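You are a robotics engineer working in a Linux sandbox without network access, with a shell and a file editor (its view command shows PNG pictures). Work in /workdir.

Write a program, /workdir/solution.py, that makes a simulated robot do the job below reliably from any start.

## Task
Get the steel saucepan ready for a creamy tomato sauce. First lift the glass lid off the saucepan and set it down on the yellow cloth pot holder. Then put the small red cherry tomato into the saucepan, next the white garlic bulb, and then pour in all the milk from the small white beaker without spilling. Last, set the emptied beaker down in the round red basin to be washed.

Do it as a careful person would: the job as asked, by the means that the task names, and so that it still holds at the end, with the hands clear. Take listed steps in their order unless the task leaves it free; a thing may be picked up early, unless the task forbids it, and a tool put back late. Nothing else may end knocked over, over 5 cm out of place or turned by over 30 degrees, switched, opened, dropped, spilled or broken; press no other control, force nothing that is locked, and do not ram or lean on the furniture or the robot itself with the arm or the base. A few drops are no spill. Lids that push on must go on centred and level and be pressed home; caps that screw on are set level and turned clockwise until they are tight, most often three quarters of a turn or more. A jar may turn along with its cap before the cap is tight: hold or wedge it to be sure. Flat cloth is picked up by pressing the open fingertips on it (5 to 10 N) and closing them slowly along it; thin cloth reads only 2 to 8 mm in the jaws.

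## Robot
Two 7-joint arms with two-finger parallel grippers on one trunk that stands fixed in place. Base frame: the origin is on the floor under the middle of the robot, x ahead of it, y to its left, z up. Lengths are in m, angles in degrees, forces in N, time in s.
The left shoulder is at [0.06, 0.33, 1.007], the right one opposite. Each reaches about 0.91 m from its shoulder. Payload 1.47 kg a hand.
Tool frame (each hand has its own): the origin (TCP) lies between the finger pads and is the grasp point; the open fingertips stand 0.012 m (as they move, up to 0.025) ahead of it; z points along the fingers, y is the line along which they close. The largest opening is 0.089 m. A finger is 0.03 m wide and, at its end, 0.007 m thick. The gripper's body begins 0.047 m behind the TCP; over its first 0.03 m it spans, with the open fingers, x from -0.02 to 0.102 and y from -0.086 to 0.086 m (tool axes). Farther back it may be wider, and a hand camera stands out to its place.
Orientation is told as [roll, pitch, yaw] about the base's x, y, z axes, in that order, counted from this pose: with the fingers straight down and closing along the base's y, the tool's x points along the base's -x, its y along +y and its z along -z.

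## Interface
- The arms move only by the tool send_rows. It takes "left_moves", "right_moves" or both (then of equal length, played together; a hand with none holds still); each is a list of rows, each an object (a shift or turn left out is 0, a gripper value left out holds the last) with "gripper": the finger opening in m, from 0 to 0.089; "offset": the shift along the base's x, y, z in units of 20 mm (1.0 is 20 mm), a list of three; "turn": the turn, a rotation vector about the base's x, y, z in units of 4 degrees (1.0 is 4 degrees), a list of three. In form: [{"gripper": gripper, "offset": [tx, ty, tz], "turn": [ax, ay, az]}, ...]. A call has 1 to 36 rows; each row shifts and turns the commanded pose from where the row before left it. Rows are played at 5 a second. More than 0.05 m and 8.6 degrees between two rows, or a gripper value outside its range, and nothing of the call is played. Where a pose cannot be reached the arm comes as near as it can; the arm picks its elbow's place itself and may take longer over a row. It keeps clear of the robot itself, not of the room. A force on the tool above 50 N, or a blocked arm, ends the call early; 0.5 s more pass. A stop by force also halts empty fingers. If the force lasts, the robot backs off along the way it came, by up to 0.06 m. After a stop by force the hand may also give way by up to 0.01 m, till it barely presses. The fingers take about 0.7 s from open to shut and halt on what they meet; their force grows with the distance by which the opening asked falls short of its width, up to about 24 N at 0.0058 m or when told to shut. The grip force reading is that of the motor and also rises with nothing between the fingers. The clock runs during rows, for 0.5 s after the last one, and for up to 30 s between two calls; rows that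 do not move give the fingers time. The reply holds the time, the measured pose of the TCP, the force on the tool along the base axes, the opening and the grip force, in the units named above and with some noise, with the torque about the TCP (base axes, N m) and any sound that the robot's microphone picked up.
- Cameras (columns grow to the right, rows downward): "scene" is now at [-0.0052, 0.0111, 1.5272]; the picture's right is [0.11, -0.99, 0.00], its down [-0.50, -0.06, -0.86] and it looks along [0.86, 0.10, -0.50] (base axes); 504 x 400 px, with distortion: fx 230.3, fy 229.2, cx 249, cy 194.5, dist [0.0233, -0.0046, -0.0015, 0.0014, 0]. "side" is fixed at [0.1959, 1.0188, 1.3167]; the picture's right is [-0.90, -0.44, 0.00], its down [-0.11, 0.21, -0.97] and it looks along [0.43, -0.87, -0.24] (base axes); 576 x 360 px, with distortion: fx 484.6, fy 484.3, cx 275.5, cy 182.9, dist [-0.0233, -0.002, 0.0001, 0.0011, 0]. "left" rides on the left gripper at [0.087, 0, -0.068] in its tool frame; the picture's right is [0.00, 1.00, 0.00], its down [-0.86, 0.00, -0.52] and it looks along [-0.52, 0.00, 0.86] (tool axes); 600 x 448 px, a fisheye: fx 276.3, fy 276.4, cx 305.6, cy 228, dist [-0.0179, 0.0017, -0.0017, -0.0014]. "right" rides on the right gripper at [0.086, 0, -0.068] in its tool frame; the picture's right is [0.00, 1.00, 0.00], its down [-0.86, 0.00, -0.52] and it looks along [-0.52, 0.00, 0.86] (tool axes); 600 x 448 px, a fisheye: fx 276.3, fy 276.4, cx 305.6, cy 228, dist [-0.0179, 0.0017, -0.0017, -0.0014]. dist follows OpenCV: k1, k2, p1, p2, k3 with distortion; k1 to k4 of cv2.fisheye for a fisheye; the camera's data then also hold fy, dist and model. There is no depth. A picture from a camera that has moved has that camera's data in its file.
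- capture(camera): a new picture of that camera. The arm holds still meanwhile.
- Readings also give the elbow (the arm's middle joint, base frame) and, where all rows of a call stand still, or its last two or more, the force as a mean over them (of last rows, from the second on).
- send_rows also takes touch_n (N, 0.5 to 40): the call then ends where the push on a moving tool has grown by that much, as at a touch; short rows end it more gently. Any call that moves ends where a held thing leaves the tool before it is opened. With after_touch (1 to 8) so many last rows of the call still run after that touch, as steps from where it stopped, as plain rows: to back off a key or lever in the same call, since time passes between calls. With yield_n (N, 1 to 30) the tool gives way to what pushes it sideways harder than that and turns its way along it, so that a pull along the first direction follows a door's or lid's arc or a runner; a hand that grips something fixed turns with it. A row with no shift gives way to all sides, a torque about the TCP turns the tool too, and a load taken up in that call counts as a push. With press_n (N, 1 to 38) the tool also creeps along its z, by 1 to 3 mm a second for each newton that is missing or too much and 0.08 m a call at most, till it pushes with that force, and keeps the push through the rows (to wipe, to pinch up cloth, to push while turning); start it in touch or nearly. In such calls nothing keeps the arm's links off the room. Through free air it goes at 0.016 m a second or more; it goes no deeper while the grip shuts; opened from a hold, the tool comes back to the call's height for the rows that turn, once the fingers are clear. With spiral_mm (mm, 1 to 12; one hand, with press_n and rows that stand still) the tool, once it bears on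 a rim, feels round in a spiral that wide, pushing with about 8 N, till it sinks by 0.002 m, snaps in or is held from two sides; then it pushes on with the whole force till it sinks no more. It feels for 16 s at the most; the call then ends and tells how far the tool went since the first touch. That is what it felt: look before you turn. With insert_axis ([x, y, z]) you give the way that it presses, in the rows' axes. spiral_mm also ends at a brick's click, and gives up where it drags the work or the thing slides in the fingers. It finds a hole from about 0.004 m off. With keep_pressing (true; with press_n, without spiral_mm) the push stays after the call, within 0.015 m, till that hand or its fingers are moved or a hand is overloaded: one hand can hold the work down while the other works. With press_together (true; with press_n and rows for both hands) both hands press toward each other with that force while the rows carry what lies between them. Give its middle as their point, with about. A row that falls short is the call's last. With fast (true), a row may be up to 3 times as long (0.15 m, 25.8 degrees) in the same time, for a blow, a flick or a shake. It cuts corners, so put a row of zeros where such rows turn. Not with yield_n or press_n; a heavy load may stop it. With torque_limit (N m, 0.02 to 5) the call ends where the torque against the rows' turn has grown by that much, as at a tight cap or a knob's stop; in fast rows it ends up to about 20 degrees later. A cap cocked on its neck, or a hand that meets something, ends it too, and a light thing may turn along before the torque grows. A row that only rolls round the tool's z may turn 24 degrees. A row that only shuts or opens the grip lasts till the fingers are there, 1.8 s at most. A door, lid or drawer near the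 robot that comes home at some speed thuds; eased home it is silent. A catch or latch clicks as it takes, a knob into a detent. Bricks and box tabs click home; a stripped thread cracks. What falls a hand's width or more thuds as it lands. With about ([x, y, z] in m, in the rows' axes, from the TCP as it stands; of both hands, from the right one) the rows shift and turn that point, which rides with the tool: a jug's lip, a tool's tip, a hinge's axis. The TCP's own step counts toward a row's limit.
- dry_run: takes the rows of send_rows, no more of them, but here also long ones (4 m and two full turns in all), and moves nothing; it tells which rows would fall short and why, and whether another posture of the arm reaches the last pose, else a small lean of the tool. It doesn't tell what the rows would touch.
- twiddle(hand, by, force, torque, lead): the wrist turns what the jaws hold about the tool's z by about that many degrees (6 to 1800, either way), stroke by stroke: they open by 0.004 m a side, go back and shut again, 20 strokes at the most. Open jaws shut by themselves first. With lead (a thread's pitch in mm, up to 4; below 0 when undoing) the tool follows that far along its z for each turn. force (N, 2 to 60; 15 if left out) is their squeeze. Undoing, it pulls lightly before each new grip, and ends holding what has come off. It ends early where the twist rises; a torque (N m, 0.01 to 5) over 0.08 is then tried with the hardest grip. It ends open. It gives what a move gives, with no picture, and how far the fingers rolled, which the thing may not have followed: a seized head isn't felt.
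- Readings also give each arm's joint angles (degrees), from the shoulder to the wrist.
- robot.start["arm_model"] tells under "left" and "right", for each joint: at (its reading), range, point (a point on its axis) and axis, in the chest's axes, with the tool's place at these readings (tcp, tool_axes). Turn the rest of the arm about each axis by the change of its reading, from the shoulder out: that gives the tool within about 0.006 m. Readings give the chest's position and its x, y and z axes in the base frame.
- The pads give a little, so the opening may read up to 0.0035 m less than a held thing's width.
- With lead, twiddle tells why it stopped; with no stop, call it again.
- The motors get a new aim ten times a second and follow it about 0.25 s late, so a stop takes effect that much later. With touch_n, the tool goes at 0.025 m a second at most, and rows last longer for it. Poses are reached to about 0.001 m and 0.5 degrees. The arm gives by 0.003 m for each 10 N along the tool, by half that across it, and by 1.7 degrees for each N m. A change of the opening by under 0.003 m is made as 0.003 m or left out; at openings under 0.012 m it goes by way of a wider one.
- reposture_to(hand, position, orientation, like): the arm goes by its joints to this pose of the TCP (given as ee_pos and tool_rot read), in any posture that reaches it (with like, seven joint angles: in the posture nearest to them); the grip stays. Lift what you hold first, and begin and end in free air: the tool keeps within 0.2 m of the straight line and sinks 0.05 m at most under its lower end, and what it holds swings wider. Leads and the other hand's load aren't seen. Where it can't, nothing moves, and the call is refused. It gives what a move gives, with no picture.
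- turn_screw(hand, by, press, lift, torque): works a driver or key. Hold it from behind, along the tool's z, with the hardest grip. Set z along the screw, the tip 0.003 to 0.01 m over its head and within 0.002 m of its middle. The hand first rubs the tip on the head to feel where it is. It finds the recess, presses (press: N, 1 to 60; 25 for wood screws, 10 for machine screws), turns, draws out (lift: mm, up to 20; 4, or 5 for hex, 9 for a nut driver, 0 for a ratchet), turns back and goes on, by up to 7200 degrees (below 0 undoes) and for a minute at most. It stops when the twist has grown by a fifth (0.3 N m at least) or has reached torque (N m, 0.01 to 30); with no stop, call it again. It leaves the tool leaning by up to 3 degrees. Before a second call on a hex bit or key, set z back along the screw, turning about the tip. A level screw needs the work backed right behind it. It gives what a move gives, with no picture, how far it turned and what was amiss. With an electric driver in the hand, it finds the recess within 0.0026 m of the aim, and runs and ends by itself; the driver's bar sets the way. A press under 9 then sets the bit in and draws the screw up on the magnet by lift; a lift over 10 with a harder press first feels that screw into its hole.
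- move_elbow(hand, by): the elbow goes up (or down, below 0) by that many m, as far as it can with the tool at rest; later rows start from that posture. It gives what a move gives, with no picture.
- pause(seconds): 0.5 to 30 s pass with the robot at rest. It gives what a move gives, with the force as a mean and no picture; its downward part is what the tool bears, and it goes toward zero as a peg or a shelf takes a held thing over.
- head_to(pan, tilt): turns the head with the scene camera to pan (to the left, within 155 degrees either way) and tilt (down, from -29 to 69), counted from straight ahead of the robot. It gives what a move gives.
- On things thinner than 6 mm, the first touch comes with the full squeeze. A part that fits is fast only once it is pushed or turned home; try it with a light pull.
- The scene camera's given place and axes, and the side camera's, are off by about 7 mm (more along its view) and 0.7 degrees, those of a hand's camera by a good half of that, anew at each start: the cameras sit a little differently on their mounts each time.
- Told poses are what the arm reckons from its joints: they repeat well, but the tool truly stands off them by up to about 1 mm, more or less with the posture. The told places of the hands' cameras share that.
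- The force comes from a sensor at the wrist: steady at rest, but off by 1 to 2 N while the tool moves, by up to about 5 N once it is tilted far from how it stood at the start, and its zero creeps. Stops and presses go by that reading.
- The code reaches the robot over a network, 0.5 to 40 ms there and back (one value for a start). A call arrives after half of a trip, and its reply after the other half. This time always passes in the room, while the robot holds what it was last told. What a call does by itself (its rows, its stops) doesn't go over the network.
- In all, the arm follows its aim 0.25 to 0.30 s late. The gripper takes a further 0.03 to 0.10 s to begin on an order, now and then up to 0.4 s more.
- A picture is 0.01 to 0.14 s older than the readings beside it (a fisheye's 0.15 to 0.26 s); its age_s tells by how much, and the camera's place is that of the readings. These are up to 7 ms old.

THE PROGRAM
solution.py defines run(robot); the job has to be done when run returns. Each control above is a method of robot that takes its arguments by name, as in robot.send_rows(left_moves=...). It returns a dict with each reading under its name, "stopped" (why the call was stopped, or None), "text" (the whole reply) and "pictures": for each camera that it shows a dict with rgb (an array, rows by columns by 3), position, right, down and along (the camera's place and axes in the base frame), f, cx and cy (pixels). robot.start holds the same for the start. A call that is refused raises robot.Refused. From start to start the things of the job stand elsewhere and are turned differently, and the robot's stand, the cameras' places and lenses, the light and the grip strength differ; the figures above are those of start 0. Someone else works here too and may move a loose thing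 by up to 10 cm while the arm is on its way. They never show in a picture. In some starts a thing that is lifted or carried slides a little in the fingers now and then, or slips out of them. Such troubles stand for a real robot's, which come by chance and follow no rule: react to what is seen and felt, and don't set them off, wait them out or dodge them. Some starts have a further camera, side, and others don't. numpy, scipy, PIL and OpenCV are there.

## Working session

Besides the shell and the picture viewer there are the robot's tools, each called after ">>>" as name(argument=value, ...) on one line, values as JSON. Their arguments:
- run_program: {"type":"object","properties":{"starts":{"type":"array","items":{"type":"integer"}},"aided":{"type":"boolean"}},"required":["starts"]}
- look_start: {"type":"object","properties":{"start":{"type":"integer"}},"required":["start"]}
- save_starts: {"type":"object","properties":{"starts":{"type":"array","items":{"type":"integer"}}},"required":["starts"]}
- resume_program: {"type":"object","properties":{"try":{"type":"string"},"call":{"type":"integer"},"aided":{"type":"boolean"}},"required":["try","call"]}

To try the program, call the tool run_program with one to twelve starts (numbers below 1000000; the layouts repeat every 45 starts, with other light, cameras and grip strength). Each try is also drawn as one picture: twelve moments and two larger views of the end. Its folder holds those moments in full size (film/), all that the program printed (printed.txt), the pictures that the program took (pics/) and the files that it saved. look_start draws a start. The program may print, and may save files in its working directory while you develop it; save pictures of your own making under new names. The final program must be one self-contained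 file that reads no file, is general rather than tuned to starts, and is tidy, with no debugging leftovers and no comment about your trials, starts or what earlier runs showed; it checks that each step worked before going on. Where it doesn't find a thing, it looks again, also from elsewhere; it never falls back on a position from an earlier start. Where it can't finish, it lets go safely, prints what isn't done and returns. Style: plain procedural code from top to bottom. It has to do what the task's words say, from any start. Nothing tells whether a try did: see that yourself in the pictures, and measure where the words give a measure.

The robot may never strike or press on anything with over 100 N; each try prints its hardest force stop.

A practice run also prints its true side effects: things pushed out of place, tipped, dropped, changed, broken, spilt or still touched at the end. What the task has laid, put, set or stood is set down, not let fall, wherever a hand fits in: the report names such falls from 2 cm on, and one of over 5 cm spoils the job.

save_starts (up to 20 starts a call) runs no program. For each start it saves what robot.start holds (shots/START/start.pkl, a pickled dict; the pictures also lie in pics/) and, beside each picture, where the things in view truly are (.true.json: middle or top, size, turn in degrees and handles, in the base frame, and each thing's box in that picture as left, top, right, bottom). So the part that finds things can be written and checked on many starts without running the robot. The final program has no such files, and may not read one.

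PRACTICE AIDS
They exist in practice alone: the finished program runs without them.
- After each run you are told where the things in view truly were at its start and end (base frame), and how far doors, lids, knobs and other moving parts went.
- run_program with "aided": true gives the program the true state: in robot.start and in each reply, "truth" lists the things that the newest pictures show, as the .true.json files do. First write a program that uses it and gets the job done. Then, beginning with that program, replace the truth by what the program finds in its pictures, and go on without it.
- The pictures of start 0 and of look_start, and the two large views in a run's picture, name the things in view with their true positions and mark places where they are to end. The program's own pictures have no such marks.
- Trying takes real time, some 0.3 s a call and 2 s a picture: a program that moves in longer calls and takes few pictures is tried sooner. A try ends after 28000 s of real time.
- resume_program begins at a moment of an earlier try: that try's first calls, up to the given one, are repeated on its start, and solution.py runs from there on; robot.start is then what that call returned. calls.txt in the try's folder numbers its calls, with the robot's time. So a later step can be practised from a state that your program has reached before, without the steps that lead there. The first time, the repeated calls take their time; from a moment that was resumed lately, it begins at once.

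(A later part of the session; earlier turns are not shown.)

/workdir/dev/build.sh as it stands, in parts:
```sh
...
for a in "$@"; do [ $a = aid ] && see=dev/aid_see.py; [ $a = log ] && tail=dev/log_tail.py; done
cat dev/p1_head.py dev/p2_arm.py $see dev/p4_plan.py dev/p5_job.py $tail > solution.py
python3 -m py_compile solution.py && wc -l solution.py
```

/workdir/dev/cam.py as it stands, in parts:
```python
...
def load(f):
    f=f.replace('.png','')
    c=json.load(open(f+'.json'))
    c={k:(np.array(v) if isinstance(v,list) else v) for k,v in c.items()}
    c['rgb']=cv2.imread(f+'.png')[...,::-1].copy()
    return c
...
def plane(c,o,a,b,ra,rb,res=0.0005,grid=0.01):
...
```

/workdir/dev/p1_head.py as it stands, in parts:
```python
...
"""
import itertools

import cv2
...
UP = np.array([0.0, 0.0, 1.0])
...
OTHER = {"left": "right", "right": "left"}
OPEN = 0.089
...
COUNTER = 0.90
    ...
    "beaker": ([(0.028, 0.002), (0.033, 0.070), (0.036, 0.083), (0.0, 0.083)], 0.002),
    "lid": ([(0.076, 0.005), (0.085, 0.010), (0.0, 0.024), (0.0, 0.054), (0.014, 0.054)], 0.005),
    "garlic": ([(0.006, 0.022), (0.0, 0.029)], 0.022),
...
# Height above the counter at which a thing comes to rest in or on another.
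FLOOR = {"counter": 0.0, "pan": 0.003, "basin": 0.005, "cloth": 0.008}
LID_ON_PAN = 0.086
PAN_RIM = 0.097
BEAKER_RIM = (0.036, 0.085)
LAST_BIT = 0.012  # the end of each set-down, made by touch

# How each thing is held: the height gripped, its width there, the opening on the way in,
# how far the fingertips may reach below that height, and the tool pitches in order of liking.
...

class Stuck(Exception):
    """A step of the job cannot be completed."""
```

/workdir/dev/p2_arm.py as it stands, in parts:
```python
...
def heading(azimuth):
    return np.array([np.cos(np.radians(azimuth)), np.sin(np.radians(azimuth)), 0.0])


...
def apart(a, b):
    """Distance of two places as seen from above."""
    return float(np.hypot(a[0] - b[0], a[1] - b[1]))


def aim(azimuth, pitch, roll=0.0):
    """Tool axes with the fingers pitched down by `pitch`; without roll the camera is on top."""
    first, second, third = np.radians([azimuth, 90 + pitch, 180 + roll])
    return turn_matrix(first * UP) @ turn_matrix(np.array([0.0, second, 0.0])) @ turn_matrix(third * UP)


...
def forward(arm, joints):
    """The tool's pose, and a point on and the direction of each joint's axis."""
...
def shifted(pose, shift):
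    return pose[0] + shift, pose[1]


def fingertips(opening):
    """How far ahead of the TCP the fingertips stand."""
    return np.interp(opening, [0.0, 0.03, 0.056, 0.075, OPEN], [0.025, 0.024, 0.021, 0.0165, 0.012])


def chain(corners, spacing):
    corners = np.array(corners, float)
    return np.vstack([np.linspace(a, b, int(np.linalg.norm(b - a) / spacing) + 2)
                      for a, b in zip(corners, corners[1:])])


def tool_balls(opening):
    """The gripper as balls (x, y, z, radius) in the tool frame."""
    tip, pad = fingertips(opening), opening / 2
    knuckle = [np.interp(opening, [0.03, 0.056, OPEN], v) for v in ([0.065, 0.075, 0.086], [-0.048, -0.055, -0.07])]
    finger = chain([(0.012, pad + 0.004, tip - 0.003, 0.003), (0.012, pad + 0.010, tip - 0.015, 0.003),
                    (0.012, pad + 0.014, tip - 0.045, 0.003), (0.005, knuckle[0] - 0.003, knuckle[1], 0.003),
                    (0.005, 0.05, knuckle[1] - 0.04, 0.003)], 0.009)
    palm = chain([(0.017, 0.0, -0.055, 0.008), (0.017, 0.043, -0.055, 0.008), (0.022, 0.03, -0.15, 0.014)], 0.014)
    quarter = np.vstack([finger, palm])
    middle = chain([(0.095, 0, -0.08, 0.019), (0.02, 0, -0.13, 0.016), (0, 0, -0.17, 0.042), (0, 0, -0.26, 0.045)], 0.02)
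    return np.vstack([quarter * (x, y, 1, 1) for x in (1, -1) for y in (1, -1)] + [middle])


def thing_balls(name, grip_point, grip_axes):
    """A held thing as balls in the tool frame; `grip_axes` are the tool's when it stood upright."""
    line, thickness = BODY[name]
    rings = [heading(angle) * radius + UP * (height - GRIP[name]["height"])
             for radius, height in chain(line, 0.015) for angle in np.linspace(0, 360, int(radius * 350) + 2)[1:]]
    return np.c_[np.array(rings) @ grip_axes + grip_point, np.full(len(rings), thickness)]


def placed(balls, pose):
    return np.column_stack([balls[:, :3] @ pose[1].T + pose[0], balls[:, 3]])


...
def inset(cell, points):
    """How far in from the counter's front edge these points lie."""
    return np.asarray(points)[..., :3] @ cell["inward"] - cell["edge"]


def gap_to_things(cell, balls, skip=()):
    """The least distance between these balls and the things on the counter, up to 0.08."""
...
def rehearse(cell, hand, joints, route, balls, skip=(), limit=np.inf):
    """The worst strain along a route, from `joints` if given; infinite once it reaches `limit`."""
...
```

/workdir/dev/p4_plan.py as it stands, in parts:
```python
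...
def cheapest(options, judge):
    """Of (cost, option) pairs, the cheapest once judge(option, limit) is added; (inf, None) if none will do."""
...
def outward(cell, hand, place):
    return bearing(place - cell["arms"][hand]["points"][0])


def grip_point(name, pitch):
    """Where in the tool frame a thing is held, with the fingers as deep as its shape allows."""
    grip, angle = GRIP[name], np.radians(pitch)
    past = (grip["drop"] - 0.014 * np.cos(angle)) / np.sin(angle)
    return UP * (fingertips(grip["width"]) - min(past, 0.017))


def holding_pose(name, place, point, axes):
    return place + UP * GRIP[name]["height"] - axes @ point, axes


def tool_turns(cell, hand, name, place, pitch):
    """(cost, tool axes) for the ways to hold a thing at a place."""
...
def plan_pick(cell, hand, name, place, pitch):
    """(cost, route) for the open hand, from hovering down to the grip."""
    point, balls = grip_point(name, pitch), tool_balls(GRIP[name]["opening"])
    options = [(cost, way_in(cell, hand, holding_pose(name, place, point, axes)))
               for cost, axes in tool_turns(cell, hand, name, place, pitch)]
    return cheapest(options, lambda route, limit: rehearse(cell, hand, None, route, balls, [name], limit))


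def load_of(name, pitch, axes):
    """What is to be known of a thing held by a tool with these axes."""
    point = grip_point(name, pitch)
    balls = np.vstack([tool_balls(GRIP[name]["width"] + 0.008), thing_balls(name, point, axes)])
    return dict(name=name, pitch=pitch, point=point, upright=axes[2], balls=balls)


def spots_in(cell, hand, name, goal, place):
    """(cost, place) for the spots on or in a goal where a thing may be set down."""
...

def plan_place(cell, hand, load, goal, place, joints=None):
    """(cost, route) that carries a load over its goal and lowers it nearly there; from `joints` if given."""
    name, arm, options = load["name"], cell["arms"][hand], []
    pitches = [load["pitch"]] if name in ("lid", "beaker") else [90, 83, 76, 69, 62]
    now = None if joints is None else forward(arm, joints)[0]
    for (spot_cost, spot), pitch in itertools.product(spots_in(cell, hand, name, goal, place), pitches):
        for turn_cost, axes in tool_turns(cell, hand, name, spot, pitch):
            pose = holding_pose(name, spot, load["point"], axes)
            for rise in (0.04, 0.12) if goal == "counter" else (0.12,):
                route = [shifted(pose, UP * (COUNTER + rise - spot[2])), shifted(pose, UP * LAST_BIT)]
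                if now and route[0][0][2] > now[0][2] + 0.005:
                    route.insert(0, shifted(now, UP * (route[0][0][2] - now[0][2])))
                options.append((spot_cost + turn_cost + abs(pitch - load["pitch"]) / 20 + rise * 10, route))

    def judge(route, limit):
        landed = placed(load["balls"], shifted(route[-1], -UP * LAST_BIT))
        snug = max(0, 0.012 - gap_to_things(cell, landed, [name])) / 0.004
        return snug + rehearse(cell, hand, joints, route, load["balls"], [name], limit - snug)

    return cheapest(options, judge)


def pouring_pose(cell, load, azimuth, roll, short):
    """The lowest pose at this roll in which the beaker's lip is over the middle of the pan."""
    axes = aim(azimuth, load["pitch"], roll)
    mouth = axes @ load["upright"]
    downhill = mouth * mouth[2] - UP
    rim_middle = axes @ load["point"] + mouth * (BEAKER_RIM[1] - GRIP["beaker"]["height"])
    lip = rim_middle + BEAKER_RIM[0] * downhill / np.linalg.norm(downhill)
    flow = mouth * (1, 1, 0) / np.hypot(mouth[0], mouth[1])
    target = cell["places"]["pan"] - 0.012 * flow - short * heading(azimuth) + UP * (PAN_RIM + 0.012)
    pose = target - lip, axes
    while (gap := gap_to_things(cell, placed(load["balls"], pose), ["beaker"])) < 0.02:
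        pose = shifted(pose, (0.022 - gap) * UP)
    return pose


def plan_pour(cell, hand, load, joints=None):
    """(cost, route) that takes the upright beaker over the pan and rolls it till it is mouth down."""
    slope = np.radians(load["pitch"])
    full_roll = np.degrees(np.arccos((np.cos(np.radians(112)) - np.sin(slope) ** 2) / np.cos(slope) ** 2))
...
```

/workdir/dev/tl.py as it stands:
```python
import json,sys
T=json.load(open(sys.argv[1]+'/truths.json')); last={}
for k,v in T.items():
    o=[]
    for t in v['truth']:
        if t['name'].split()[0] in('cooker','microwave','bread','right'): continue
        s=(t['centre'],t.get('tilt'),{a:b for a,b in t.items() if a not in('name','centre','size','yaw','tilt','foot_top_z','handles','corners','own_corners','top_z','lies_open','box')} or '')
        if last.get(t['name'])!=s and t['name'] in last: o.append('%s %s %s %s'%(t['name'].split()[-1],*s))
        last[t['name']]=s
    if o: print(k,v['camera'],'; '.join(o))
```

View /tmp/m1.png

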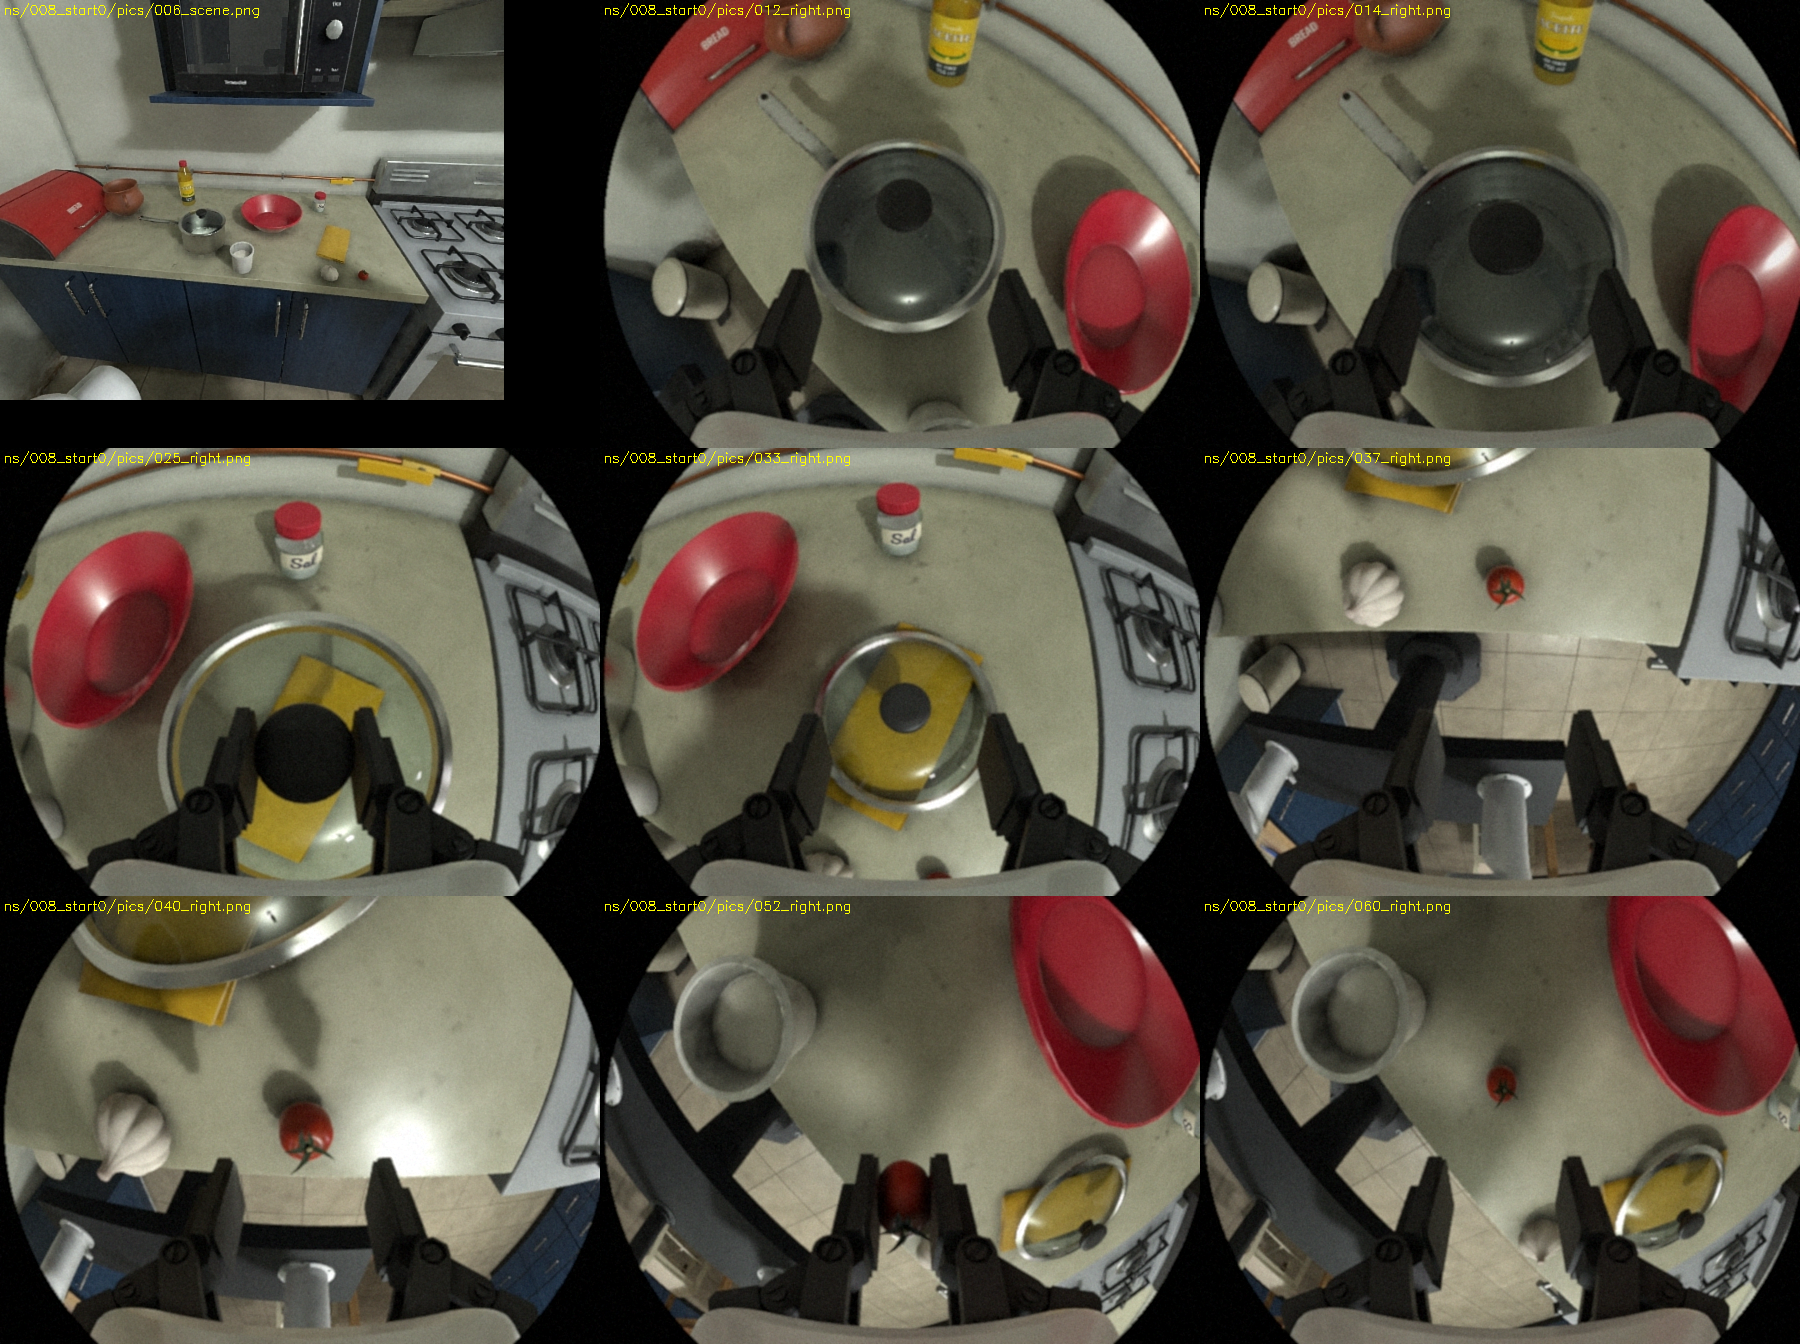

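View /tmp/m2.png

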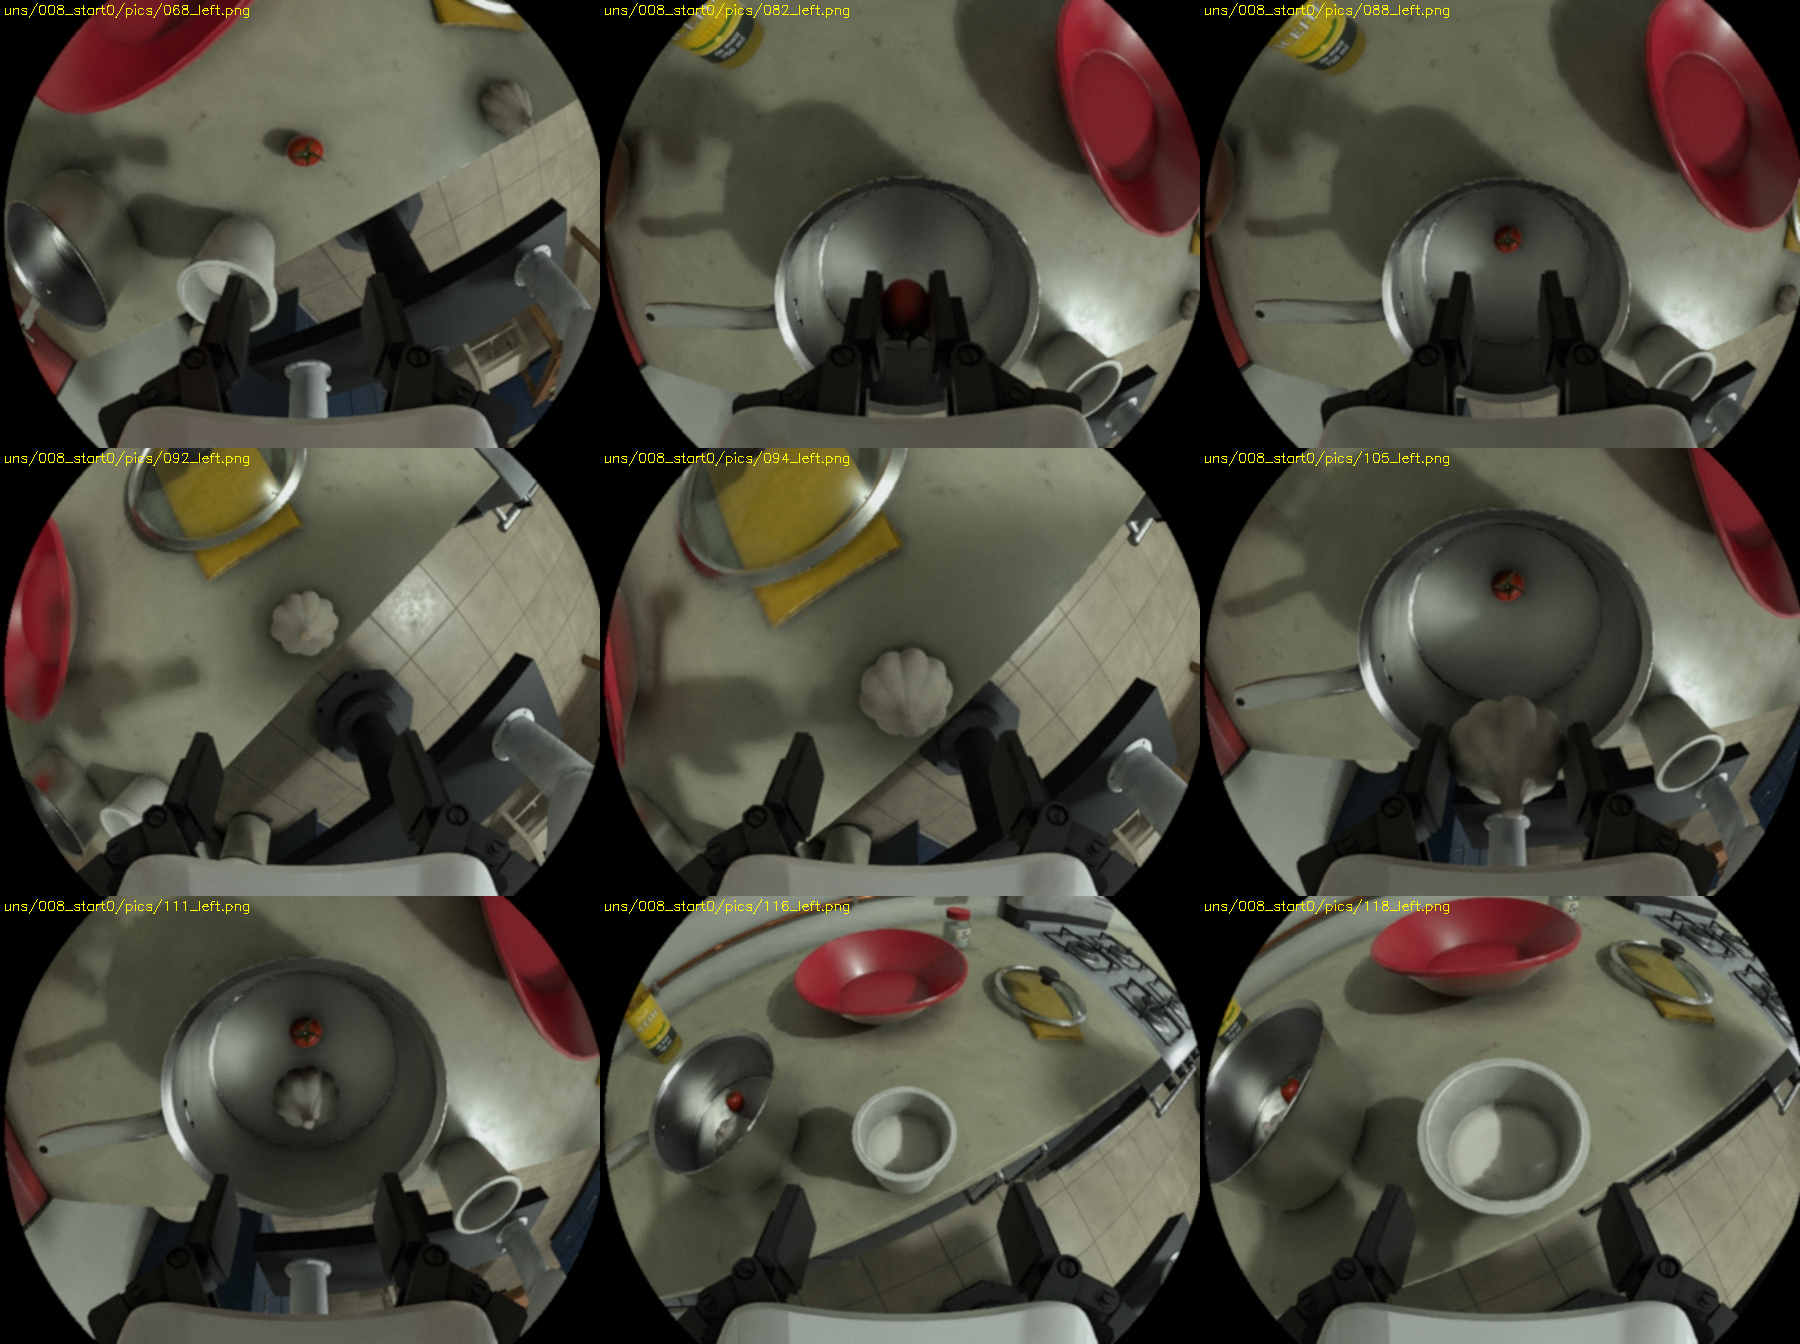

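View /tmp/m3.png

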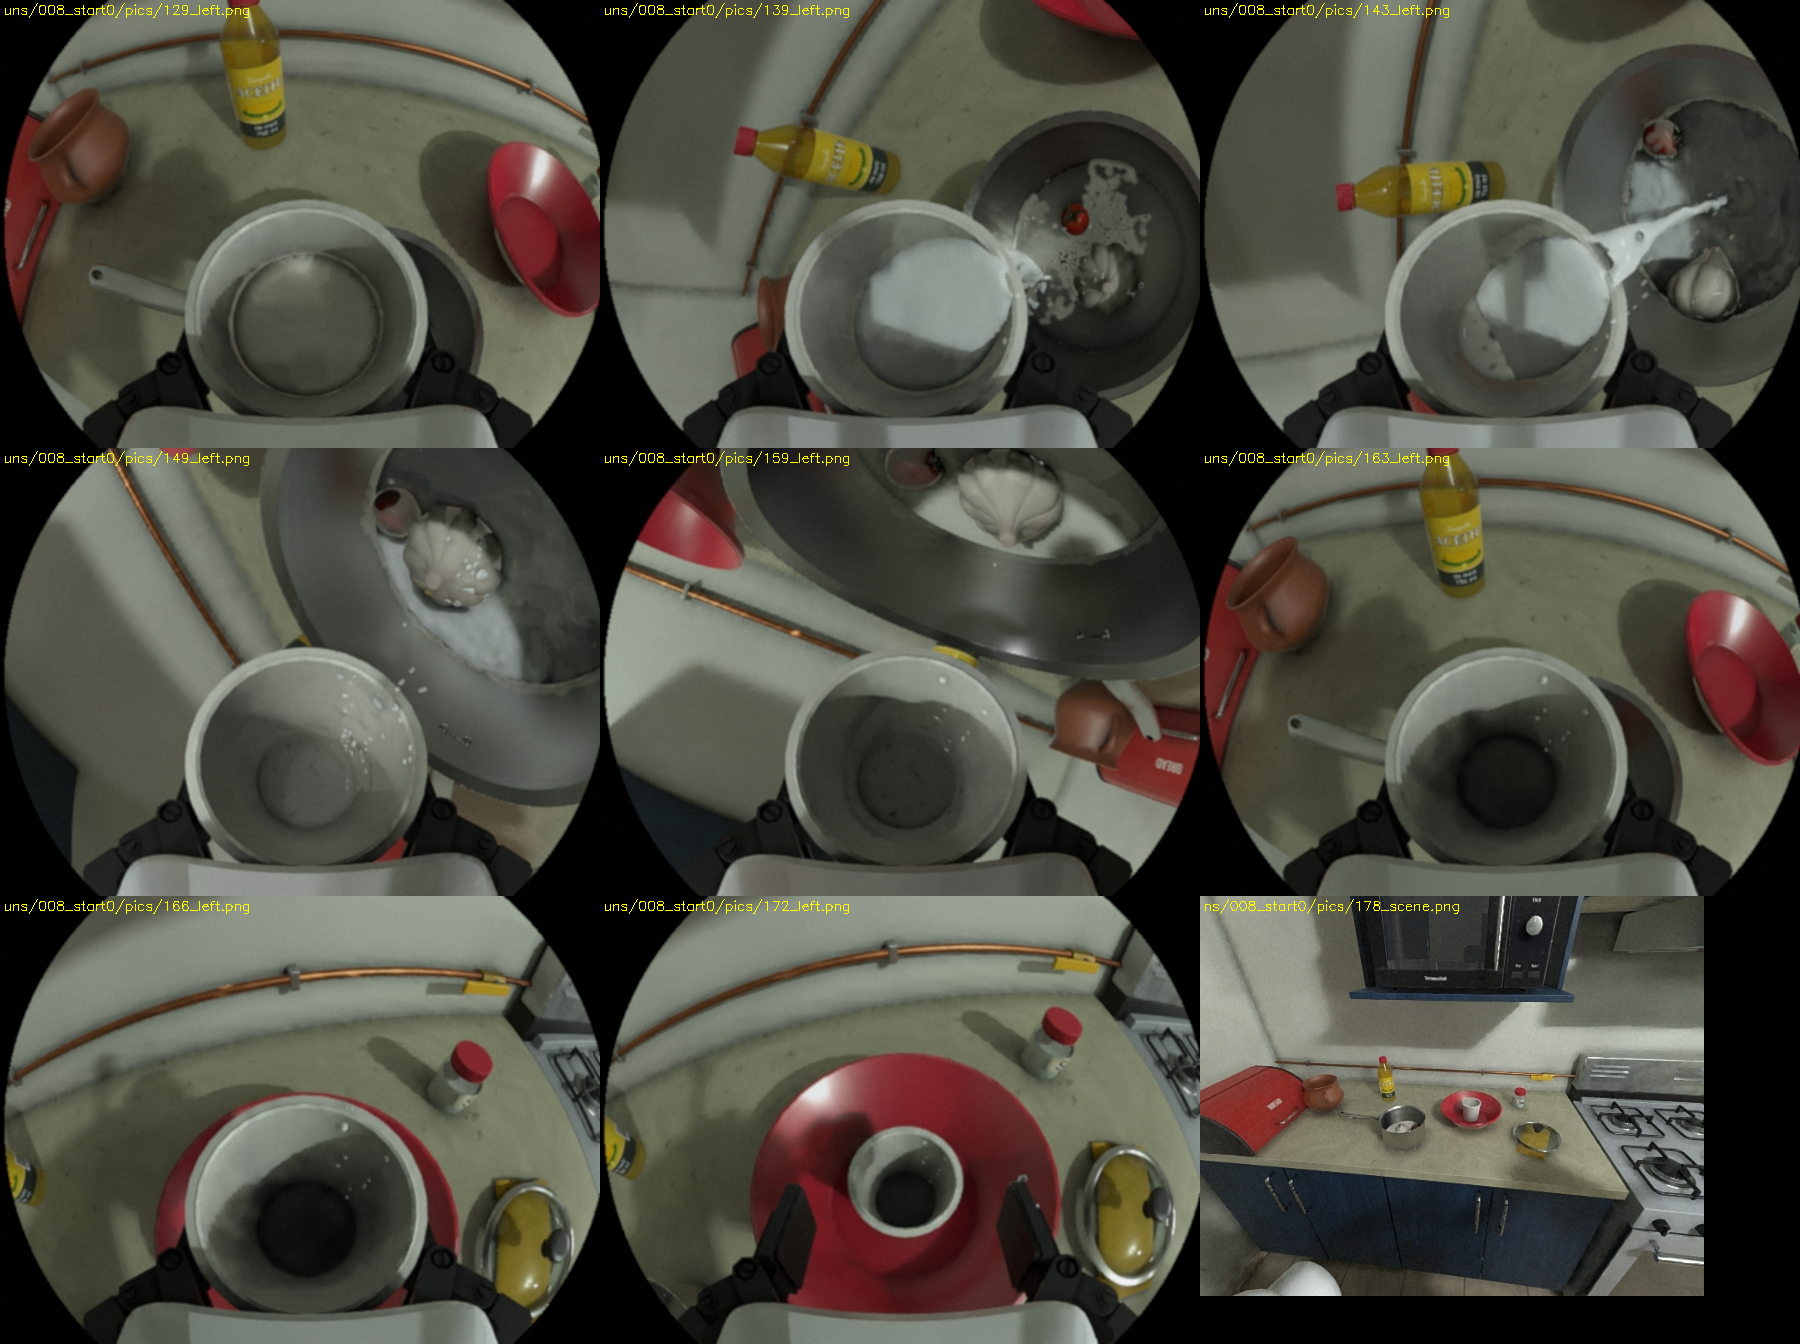

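```bash
cd /workdir && python3 dev/tl.py runs/008_start0 | tail -8; ls runs/008_start0/film; python3 - <<'E'
import json,glob,collections
S=collections.defaultdict(set)
for f in glob.glob('shots/*/pics/*.true.json'):
    for t in json.load(open(f))['things']:
        if 'size' in t: S[t['name']].add(tuple(t['size']))
for k,v in S.items(): print(k,v)
T=json.load(open('runs/008_start0/truths.json'))
for k in ('137','143','148'):
    print(k,[ (t['name'],t['centre'],t.get('foot_top_z'),t.get('tilt')) for t in T[k]['truth'] if t['name'] in('milk jug','enamel basin')])
E
python3 - <<'E'
import cv2
a=cv2.imread('/workdir/runs/008_start0/pics/132_side.png');b=cv2.imread('/workdir/runs/008_start0/pics/148_side.png')
import numpy as np
cv2.imwrite('/tmp/m1.png',np.hstack([cv2.resize(i,None,fx=1.6,fy=1.6,interpolation=cv2.INTER_CUBIC) for i in (a,b)]))
E
```

```text
121 side tomato [0.737, 0.236, 0.921] 156 ; bulb [0.703, 0.269, 0.934] 3 ; jug [0.707, 0.313, 1.047] 93 
122 left tomato [0.736, 0.235, 0.923] 156 ; bulb [0.702, 0.267, 0.934] 3 ; jug [0.708, 0.314, 1.047] 93 
124 side tomato [0.731, 0.24, 0.917] 103 ; bulb [0.693, 0.284, 0.935] 9 ; jug [0.711, 0.303, 1.054] 104 
125 left tomato [0.732, 0.237, 0.919] 113 ; bulb [0.693, 0.281, 0.934] 4 
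127 side tomato [0.716, 0.237, 0.917] 90 ; bulb [0.692, 0.285, 0.931] 0 ; jug [0.712, 0.289, 1.067] 112 
135 left jug [0.675, 0.322, 1.058] 0 
137 left jug [0.834, 0.005, 1.062] 0 
143 left jug [0.828, 0.006, 0.947] 0 ; basin [0.828, 0.007, 0.936] 0 
00_0s.png
01_14s.png
02_37s.png
03_57s.png
04_76s.png
05_94s.png
06_113s.png
07_139s.png
08_169s.png
09_212s.png
10_256s.png
11_276s.png
saucepan lid {(0.18, 0.18, 0.058)}
cherry tomato {(0.03, 0.03, 0.027)}
saucepan {(0.344, 0.178, 0.097)}
garlic bulb {(0.056, 0.056, 0.051)}
milk jug {(0.076, 0.076, 0.085)}
enamel basin {(0.26, 0.26, 0.072)}
137 [('milk jug', [0.834, 0.005, 1.062], [1.019, 1.105], 0), ('enamel basin', [0.834, 0.006, 0.936], [0.9, 0.972], 0)]
143 [('milk jug', [0.828, 0.006, 0.947], [0.904, 0.989], 0), ('enamel basin', [0.828, 0.007, 0.936], [0.9, 0.972], 0)]
148 [('milk jug', [0.828, 0.006, 0.947], [0.904, 0.989], 0), ('enamel basin', [0.828, 0.007, 0.936], [0.9, 0.972], 0)]
```

View /tmp/m1.png

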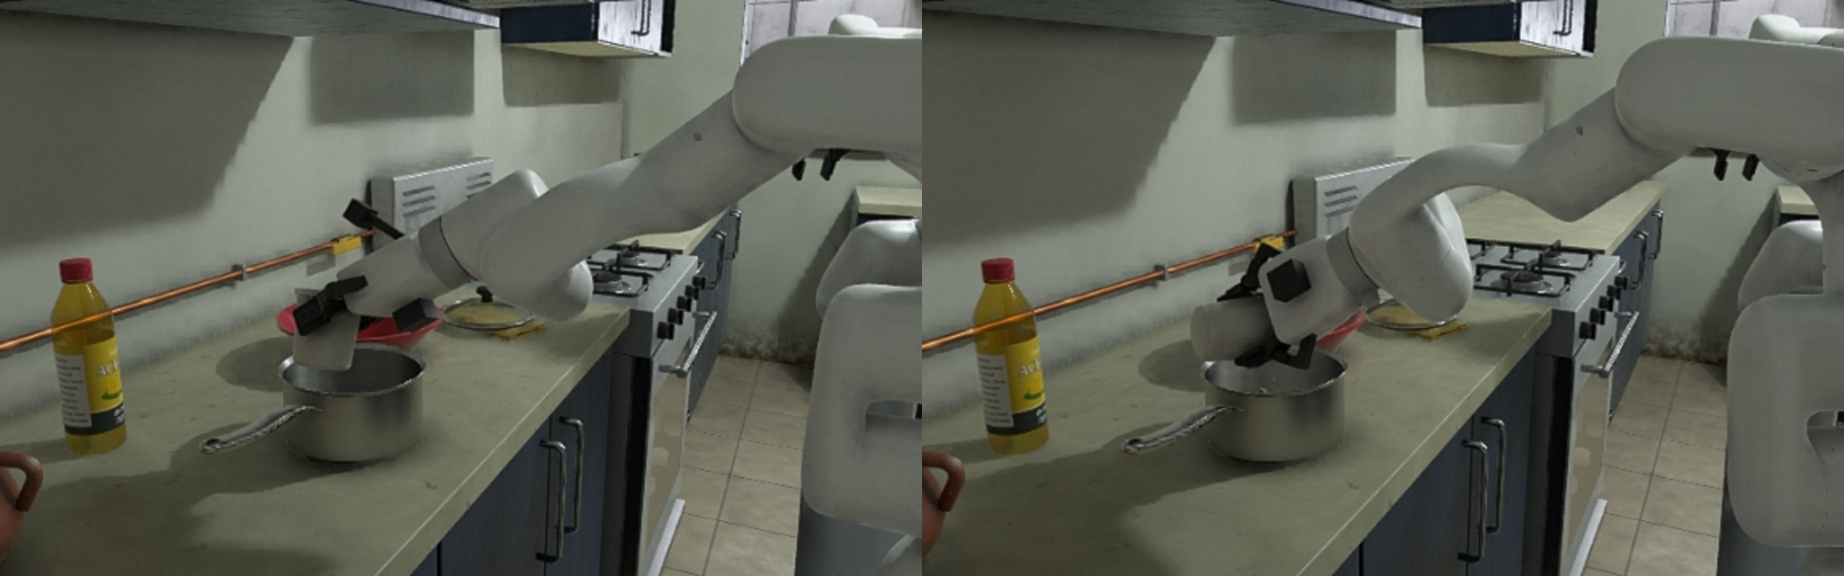

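```bash
cd /workdir && cat > /tmp/box.py <<'E'
import sys; sys.path.insert(0,'dev'); sys.path.insert(0,'.')
import cam,json,cv2,numpy as np, solution as S
from scipy.spatial.transform import Rotation
T=json.load(open('runs/008_start0/truths.json'))
ims=[]
for k,pic,o,a,b,ra,rb in [('106','132',(0,0.02,0),(0,0,-1),(-1,0,0),(-0.05,0.25),(-0.13,0.12)),('121','148',(-0.06,0,0),(0,0,-1),(0,1,0),(-0.05,0.25),(-0.13,0.12))]:
    n=T[k]['now']; R=Rotation.from_euler('xyz',n['left_tool_rot'],degrees=True).as_matrix()@S.FINGERS_DOWN; p=np.array(n['left_ee_pos'])
    c=cam.load(f'runs/008_start0/pics/{pic}_side')
    print((c['position']-p)@R)
    ims.append(cam.plane(c,p+R@np.array(o),R@np.array(a),R@np.array(b),ra,rb,res=0.0004))
cv2.imwrite('/tmp/m1.png',np.hstack(ims))
E
python3 /tmp/box.py
```

```text
[-0.25701074 -0.71632464 -0.43438323]
[-0.70752464  0.33872011 -0.46530845]
```

View /tmp/m1.png

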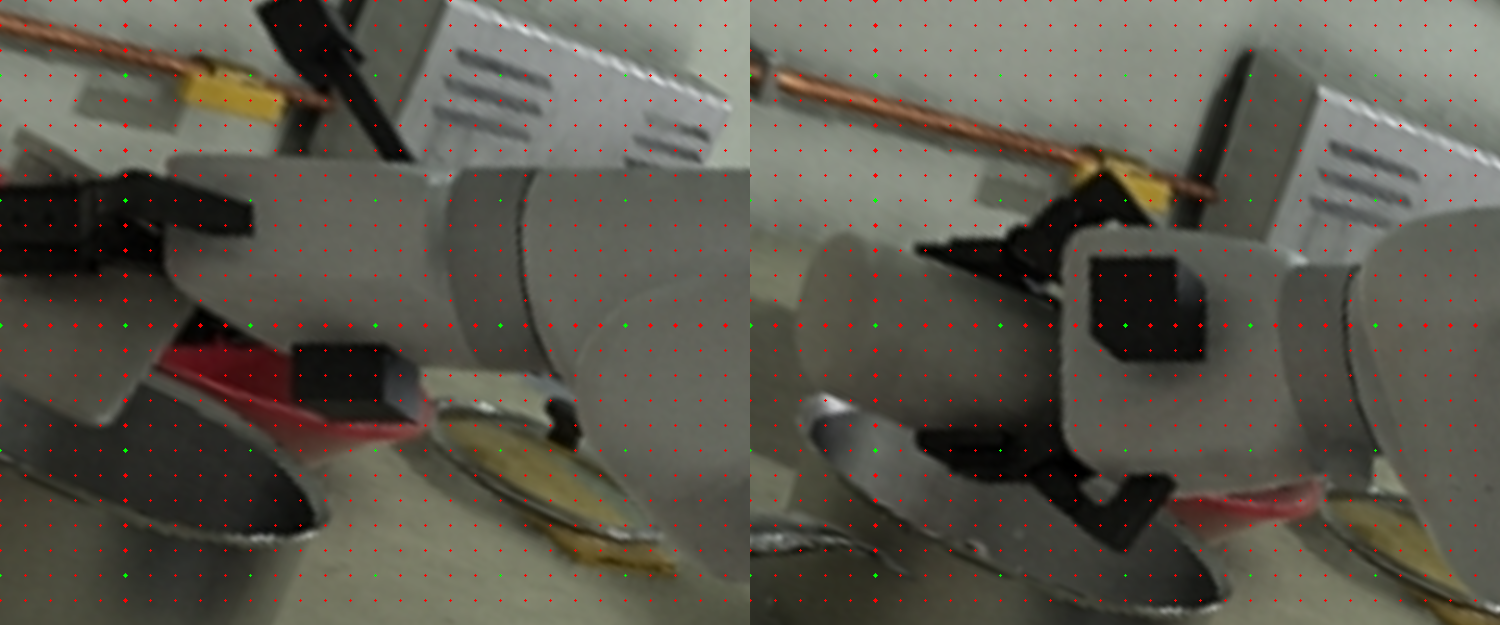

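```bash
cd /workdir && cat dev/planbench.py && python3 - <<'E'
import re
p='dev/p1_head.py'; s=open(p).read()
s=s.replace('import itertools\n','import functools\nimport itertools\n')
s=s.replace('''    "lid": ([(0.076, 0.005), (0.085, 0.010), (0.0, 0.024), (0.0, 0.054), (0.014, 0.054)], 0.005),''','''    "lid": ([(0.076, 0.005), (0.085, 0.012), (0.04, 0.027), (0.0, 0.031), (0.0, 0.054), (0.015, 0.054)], 0.005),''')
s=s.replace('"basin": 0.005','"basin": 0.004')
i=s.index('# How each thing is held'); j=s.index('class Stuck')
s=s[:i]+'''# How each thing is held: the height gripped, its width there, the opening on the way in, how far
# the fingertips reach below that height, how far from the pads' lower edge it sits, and the tool
# pitches in order of liking.
GRIP = {
    "lid": dict(height=0.052, width=0.040, opening=0.075, drop=0.0135, edge=0.009, pitches=(45, 38, 55, 31, 25)),
    "tomato": dict(height=0.013, width=0.029, opening=0.055, drop=0.011, edge=0.015, pitches=(90, 83, 76)),
    "garlic": dict(height=0.022, width=0.056, opening=0.082, drop=0.013, edge=0.015, pitches=(83, 90, 76, 69)),
    "beaker": dict(height=0.055, width=0.073, opening=OPEN, drop=0.0165, edge=0.015, pitches=(39, 35, 31, 27)),
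}


'''+s[j:]
open(p,'w').write(s)
p='dev/p2_arm.py'; s=open(p).read()
s=s.replace('''    return np.vstack([quarter * (x, y, 1, 1) for x in (1, -1) for y in (1, -1)] + [middle])''','''    housing = chain([(-0.05, -0.008, -0.086, 0.009), (-0.05, -0.008, -0.114, 0.009),
                     (-0.05, 0.008, -0.114, 0.009), (-0.05, 0.008, -0.086, 0.009)], 0.01)
    return np.vstack([quarter * (x, y, 1, 1) for x in (1, -1) for y in (1, -1)] + [middle, housing])''')
open(p,'w').write(s)
p='dev/p4_plan.py'; s=open(p).read()
s=s.replace('''    past = (grip["drop"] - 0.014 * np.cos(angle)) / np.sin(angle)
    return UP * (fingertips(grip["width"]) - min(past, 0.017))''','''    past = (grip["drop"] - grip["edge"] * np.cos(angle)) / np.sin(angle)
    return np.array([grip["edge"] - 0.015, 0.0, fingertips(grip["width"]) - past])''')
s=s.replace('''def load_of(name, pitch, axes):''','''def load_of(name, pitch, axes):''')
i=s.index('def plan_place'); 
s=s[:i]+'''def plan_place(cell, hand, load, goal, place, joints=None):
    """(cost, route) to where the goal is in view past the load, on over it and nearly down; from `joints` if given."""
    name, options = load["name"], []
    pitches = [load["pitch"]] if name in ("lid", "beaker") else [90, 83, 76, 69, 62]
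    now = None if joints is None else forward(cell["arms"][hand], joints)[0]
    for (spot_cost, spot), pitch in itertools.product(spots_in(cell, hand, name, goal, place), pitches):
        for turn_cost, axes in tool_turns(cell, hand, name, spot, pitch):
            pose = holding_pose(name, spot, load["point"], axes)
            for rise in (0.04, 0.12) if goal == "counter" else (0.12,):
                above = shifted(pose, UP * (COUNTER + rise - spot[2]))
                route = [shifted(above, -0.08 * axes[:, 2] * (1, 1, 0)), above, shifted(pose, UP * LAST_BIT)]
                options.append((spot_cost + turn_cost + abs(pitch - load["pitch"]) / 20 + rise * 10, route))

    def judge(route, limit):
        landed = placed(load["balls"], shifted(route[-1], -UP * LAST_BIT))
        snug = max(0, 0.012 - gap_to_things(cell, landed, [name])) / 0.004
        return snug + rehearse(cell, hand, joints, lift_for(now, route) + route, load["balls"], [name], limit - snug)

    cost, route = cheapest(options, judge)
    return cost, route and lift_for(now, route) + route


def lift_for(pose, route):
    """The way straight up from a pose, if any, to the height at which a route begins."""
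    rise = route[0][0][2] - pose[0][2] if pose else 0
    return [shifted(pose, UP * rise)] if rise > 0.005 else []


def pouring_pose(cell, load, axes, offset):
    """The lowest pose with these axes in which the beaker's lip is over the pan, `offset` from its middle."""
    mouth = axes @ load["upright"]
    downhill = mouth * mouth[2] - UP
    rim_middle = axes @ load["point"] + mouth * (BEAKER_RIM[1] - GRIP["beaker"]["height"])
    lip = rim_middle + BEAKER_RIM[0] * downhill / np.linalg.norm(downhill)
    flow = mouth * (1, 1, 0) / np.hypot(mouth[0], mouth[1])
    pose = cell["places"]["pan"] - 0.012 * flow + offset + UP * (PAN_RIM + 0.012) - lip, axes
    while (gap := gap_to_things(cell, placed(load["balls"], pose), ["beaker"])) < 0.02:
        pose = shifted(pose, (0.022 - gap) * UP)
    return pose


def plan_pour(cell, hand, load, joints=None):
    """(cost, route) from upright beside the pan, with the pan in view, through the roll that turns the mouth down."""
    pitches = load["pitch"], min(load["pitch"], 64 - load["pitch"])
    sines, cosines = np.sin(np.radians(pitches)), np.cos(np.radians(pitches))
    full_roll = np.degrees(np.arccos((np.cos(np.radians(POUR_TILT)) - sines.prod()) / cosines.prod()))
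    azimuth = outward(cell, hand, cell["places"]["pan"])
    now = None if joints is None else forward(cell["arms"][hand], joints)[0]
    options = [(abs(turn) / 30 + short / 0.015, (azimuth + turn, side, short))
               for turn in range(-90, 91, 15) for side in (1, -1) for short in (0.0, 0.015, 0.03)]

    def route_for(way, side, short):
        poses = [pouring_pose(cell, load, aim(way, pitch, side * roll), -short * heading(way))
                 for pitch, roll in zip(np.linspace(*pitches, POUR_POSES), np.linspace(10, full_roll, POUR_POSES))]
        beside = cell["places"]["pan"] - 0.06 * heading(way) + 0.085 * heading(way + 90 * side) + 0.12 * UP
        return [holding_pose("beaker", beside, load["point"], aim(way, load["pitch"]))] + poses

    def judge(option, limit):
        route = route_for(*option)
        return rehearse(cell, hand, joints, lift_for(now, route) + route, load["balls"], ["beaker"], limit)

    cost, option = cheapest(options, judge)
    route = option and route_for(*option)
    return cost, route and lift_for(now, route) + route


def free_spots(cell, name):
    """(cost, place) for bare spots of the counter among the other things."""
    along, spots = np.cross(UP, cell["inward"]), []
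    sides = [place @ along for place in cell["places"].values()]
    body = thing_balls(name, UP * GRIP[name]["height"], np.eye(3))
    for depth, side in itertools.product(np.arange(0.045, 0.3, 0.02), np.arange(min(sides), max(sides), 0.02)):
        spot = (cell["edge"] + depth) * cell["inward"] + side * along + UP * COUNTER
        room = gap_to_things(cell, placed(body, (spot, np.eye(3))), [name])
        covered = any(apart(spot, cell["places"][other]) < 0.135 for other in ("cloth", "basin", "pan"))
        if room > 0.02 and not covered and inset(cell, body[:, :3] + spot).min() > 0.012:
            spots.append((max(0, 0.07 - room) / 0.012 + max(0, 0.1 - depth) / 0.025, spot))
    return spots


def stretch(cell, hand, place):
    """The cost of a place far from a hand's shoulder."""
    return max(0, apart(place, cell["arms"][hand]["points"][0]) - 0.64) / 0.03


def plan_transfer(cell, name, goal):
    """(hand, pitch, spot) for taking a thing to its goal, or, with a spot, to where it can be taken on from."""
    grips = [(0.4 * rank, (hand, pitch)) for hand in OTHER for rank, pitch in enumerate(GRIP[name]["pitches"])]
    here = cell["places"][name]

    @functools.cache
    def finishing(hand, pitch):
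        load = load_of(name, pitch, aim(0, pitch))
        if name != "beaker" or cell["poured"]:
            return plan_place(cell, hand, load, goal, cell["places"][goal])[0]
        cost = plan_pour(cell, hand, load)[0]
        return cost + min(plan_place(cell, hand, load, goal, cell["places"][goal])[0], 20) if cost < np.inf else cost

    def best_grip(start, then):
        def judge(grip, limit):
            cost = plan_pick(cell, grip[0], name, start, grip[1])[0]
            return cost + then(*grip) if cost < limit else np.inf
        return cheapest(grips, judge)

    def first_leg(spot):
        return best_grip(here, lambda hand, pitch: plan_place(
            cell, hand, load_of(name, pitch, aim(0, pitch)), "counter", spot)[0])

    def both_legs(spot, limit):
        cost = best_grip(spot, finishing)[0]
        return cost + first_leg(spot)[0] if cost < limit else np.inf

    cost, grip = best_grip(here, finishing)
    if cost > 10 and apart(here, cell.get("left at", 0 * UP)) > 0.02:
        spots = [(price + sum(stretch(cell, hand, spot) for hand in OTHER), spot) for price, spot in free_spots(cell, name)]
        relay_cost, spot = cheapest(sorted(spots, key=lambda pair: pair[0])[:12], both_legs)
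        if relay_cost + 4 < cost:
            return *first_leg(spot)[1], spot
    if grip is None:
        raise Stuck(f"no hand can take the {name} to the {goal}")
    return *grip, None
'''
open(p,'w').write(s)
p='dev/p1_head.py'; s=open(p).read()
s=s.replace('LAST_BIT = 0.012','POUR_TILT = 110\nPOUR_POSES = 16\nLAST_BIT = 0.012')
open(p,'w').write(s)
E
```

```text
import sys,json,glob,pickle,time,numpy as np
src=''.join(open('dev/'+f).read() for f in ['p1_head.py','p2_arm.py','p4_plan.py']); exec(src)
N={'saucepan lid':'lid','yellow pot holder':'cloth','cherry tomato':'tomato','garlic bulb':'garlic','milk jug':'beaker','enamel basin':'basin'}
def mkcell(s):
    T={}
    for f in glob.glob(f'shots/{s}/pics/*.true.json'):
        for t in json.load(open(f))['things']: T[t['name']]=t
    st=pickle.load(open(f'shots/{s}/start.pkl','rb'))
    P={N[n]:np.array(t['centre'][:2]+[0.9]) for n,t in T.items() if n in N}
    P['pan']=P['lid'].copy(); P['lid'][2]=0.986
    inw=heading(T['saucepan']['yaw']-90)
    return dict(arms={h:read_arm(st,h) for h in OTHER},places=P,inward=inw,edge=P['pan']@inw-0.165,now=st)
if __name__=='__main__':
  for s in (map(int,sys.argv[1:]) if sys.argv[1:] else range(45)):
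    c=mkcell(s);P=c['places'];t=time.time();o=[]
    f=lambda r:'%.1f %s'%(r[0],r[1] and [np.round(x,2).tolist() if isinstance(x,np.ndarray) else x for x in r[1]])
    o.append('lid '+f(plan_hand(c,'lid',P['lid'],OTHER,'cloth',P['cloth']))); P['lid']=P['cloth']+UP*0.008
    for n in ['tomato','garlic']:
        h=nearer_hand(c,P['pan'])
        r=plan_hand(c,n,P[n],[h]); o.append(n[:3]+' '+f(r))
        if r[1] is None:
            r0=plan_hand(c,n,P[n],[OTHER[h]]);r=plan_relay(c,n,h); o[-1]=n[:3]+' relay %.1f %.1f %s'%(r0[0],r[0],np.round(r[1][:2],2) if r[1] is not None else None)
            if r[1] is not None: P[n]=r[1]; r=plan_hand(c,n,P[n],[h]); o.append(f(r))
        if r[1]:
            h,p=r[1]; rt=plan_pick(c,h,n,P[n],p)[1]; l=load_of(n,p,rt[-1][1]); cc,rt=plan_place(c,h,l,'pan',P['pan'])
            if rt:
                P[n]=rt[-1][0]+rt[-1][1]@l['point']-UP*(GRIP[n]['height']+LAST_BIT); o.append('in %.1f r%.3f'%(cc,apart(P[n],P['pan'])))
            else: o.append('NOPAN')
    o.append('beaker '+f(plan_hand(c,'beaker',P['beaker'],OTHER,'basin',P['basin'],pour=True)))
    print(s,' | '.join(o).replace("'",''),'%.0fs'%(time.time()-t),flush=True)
```

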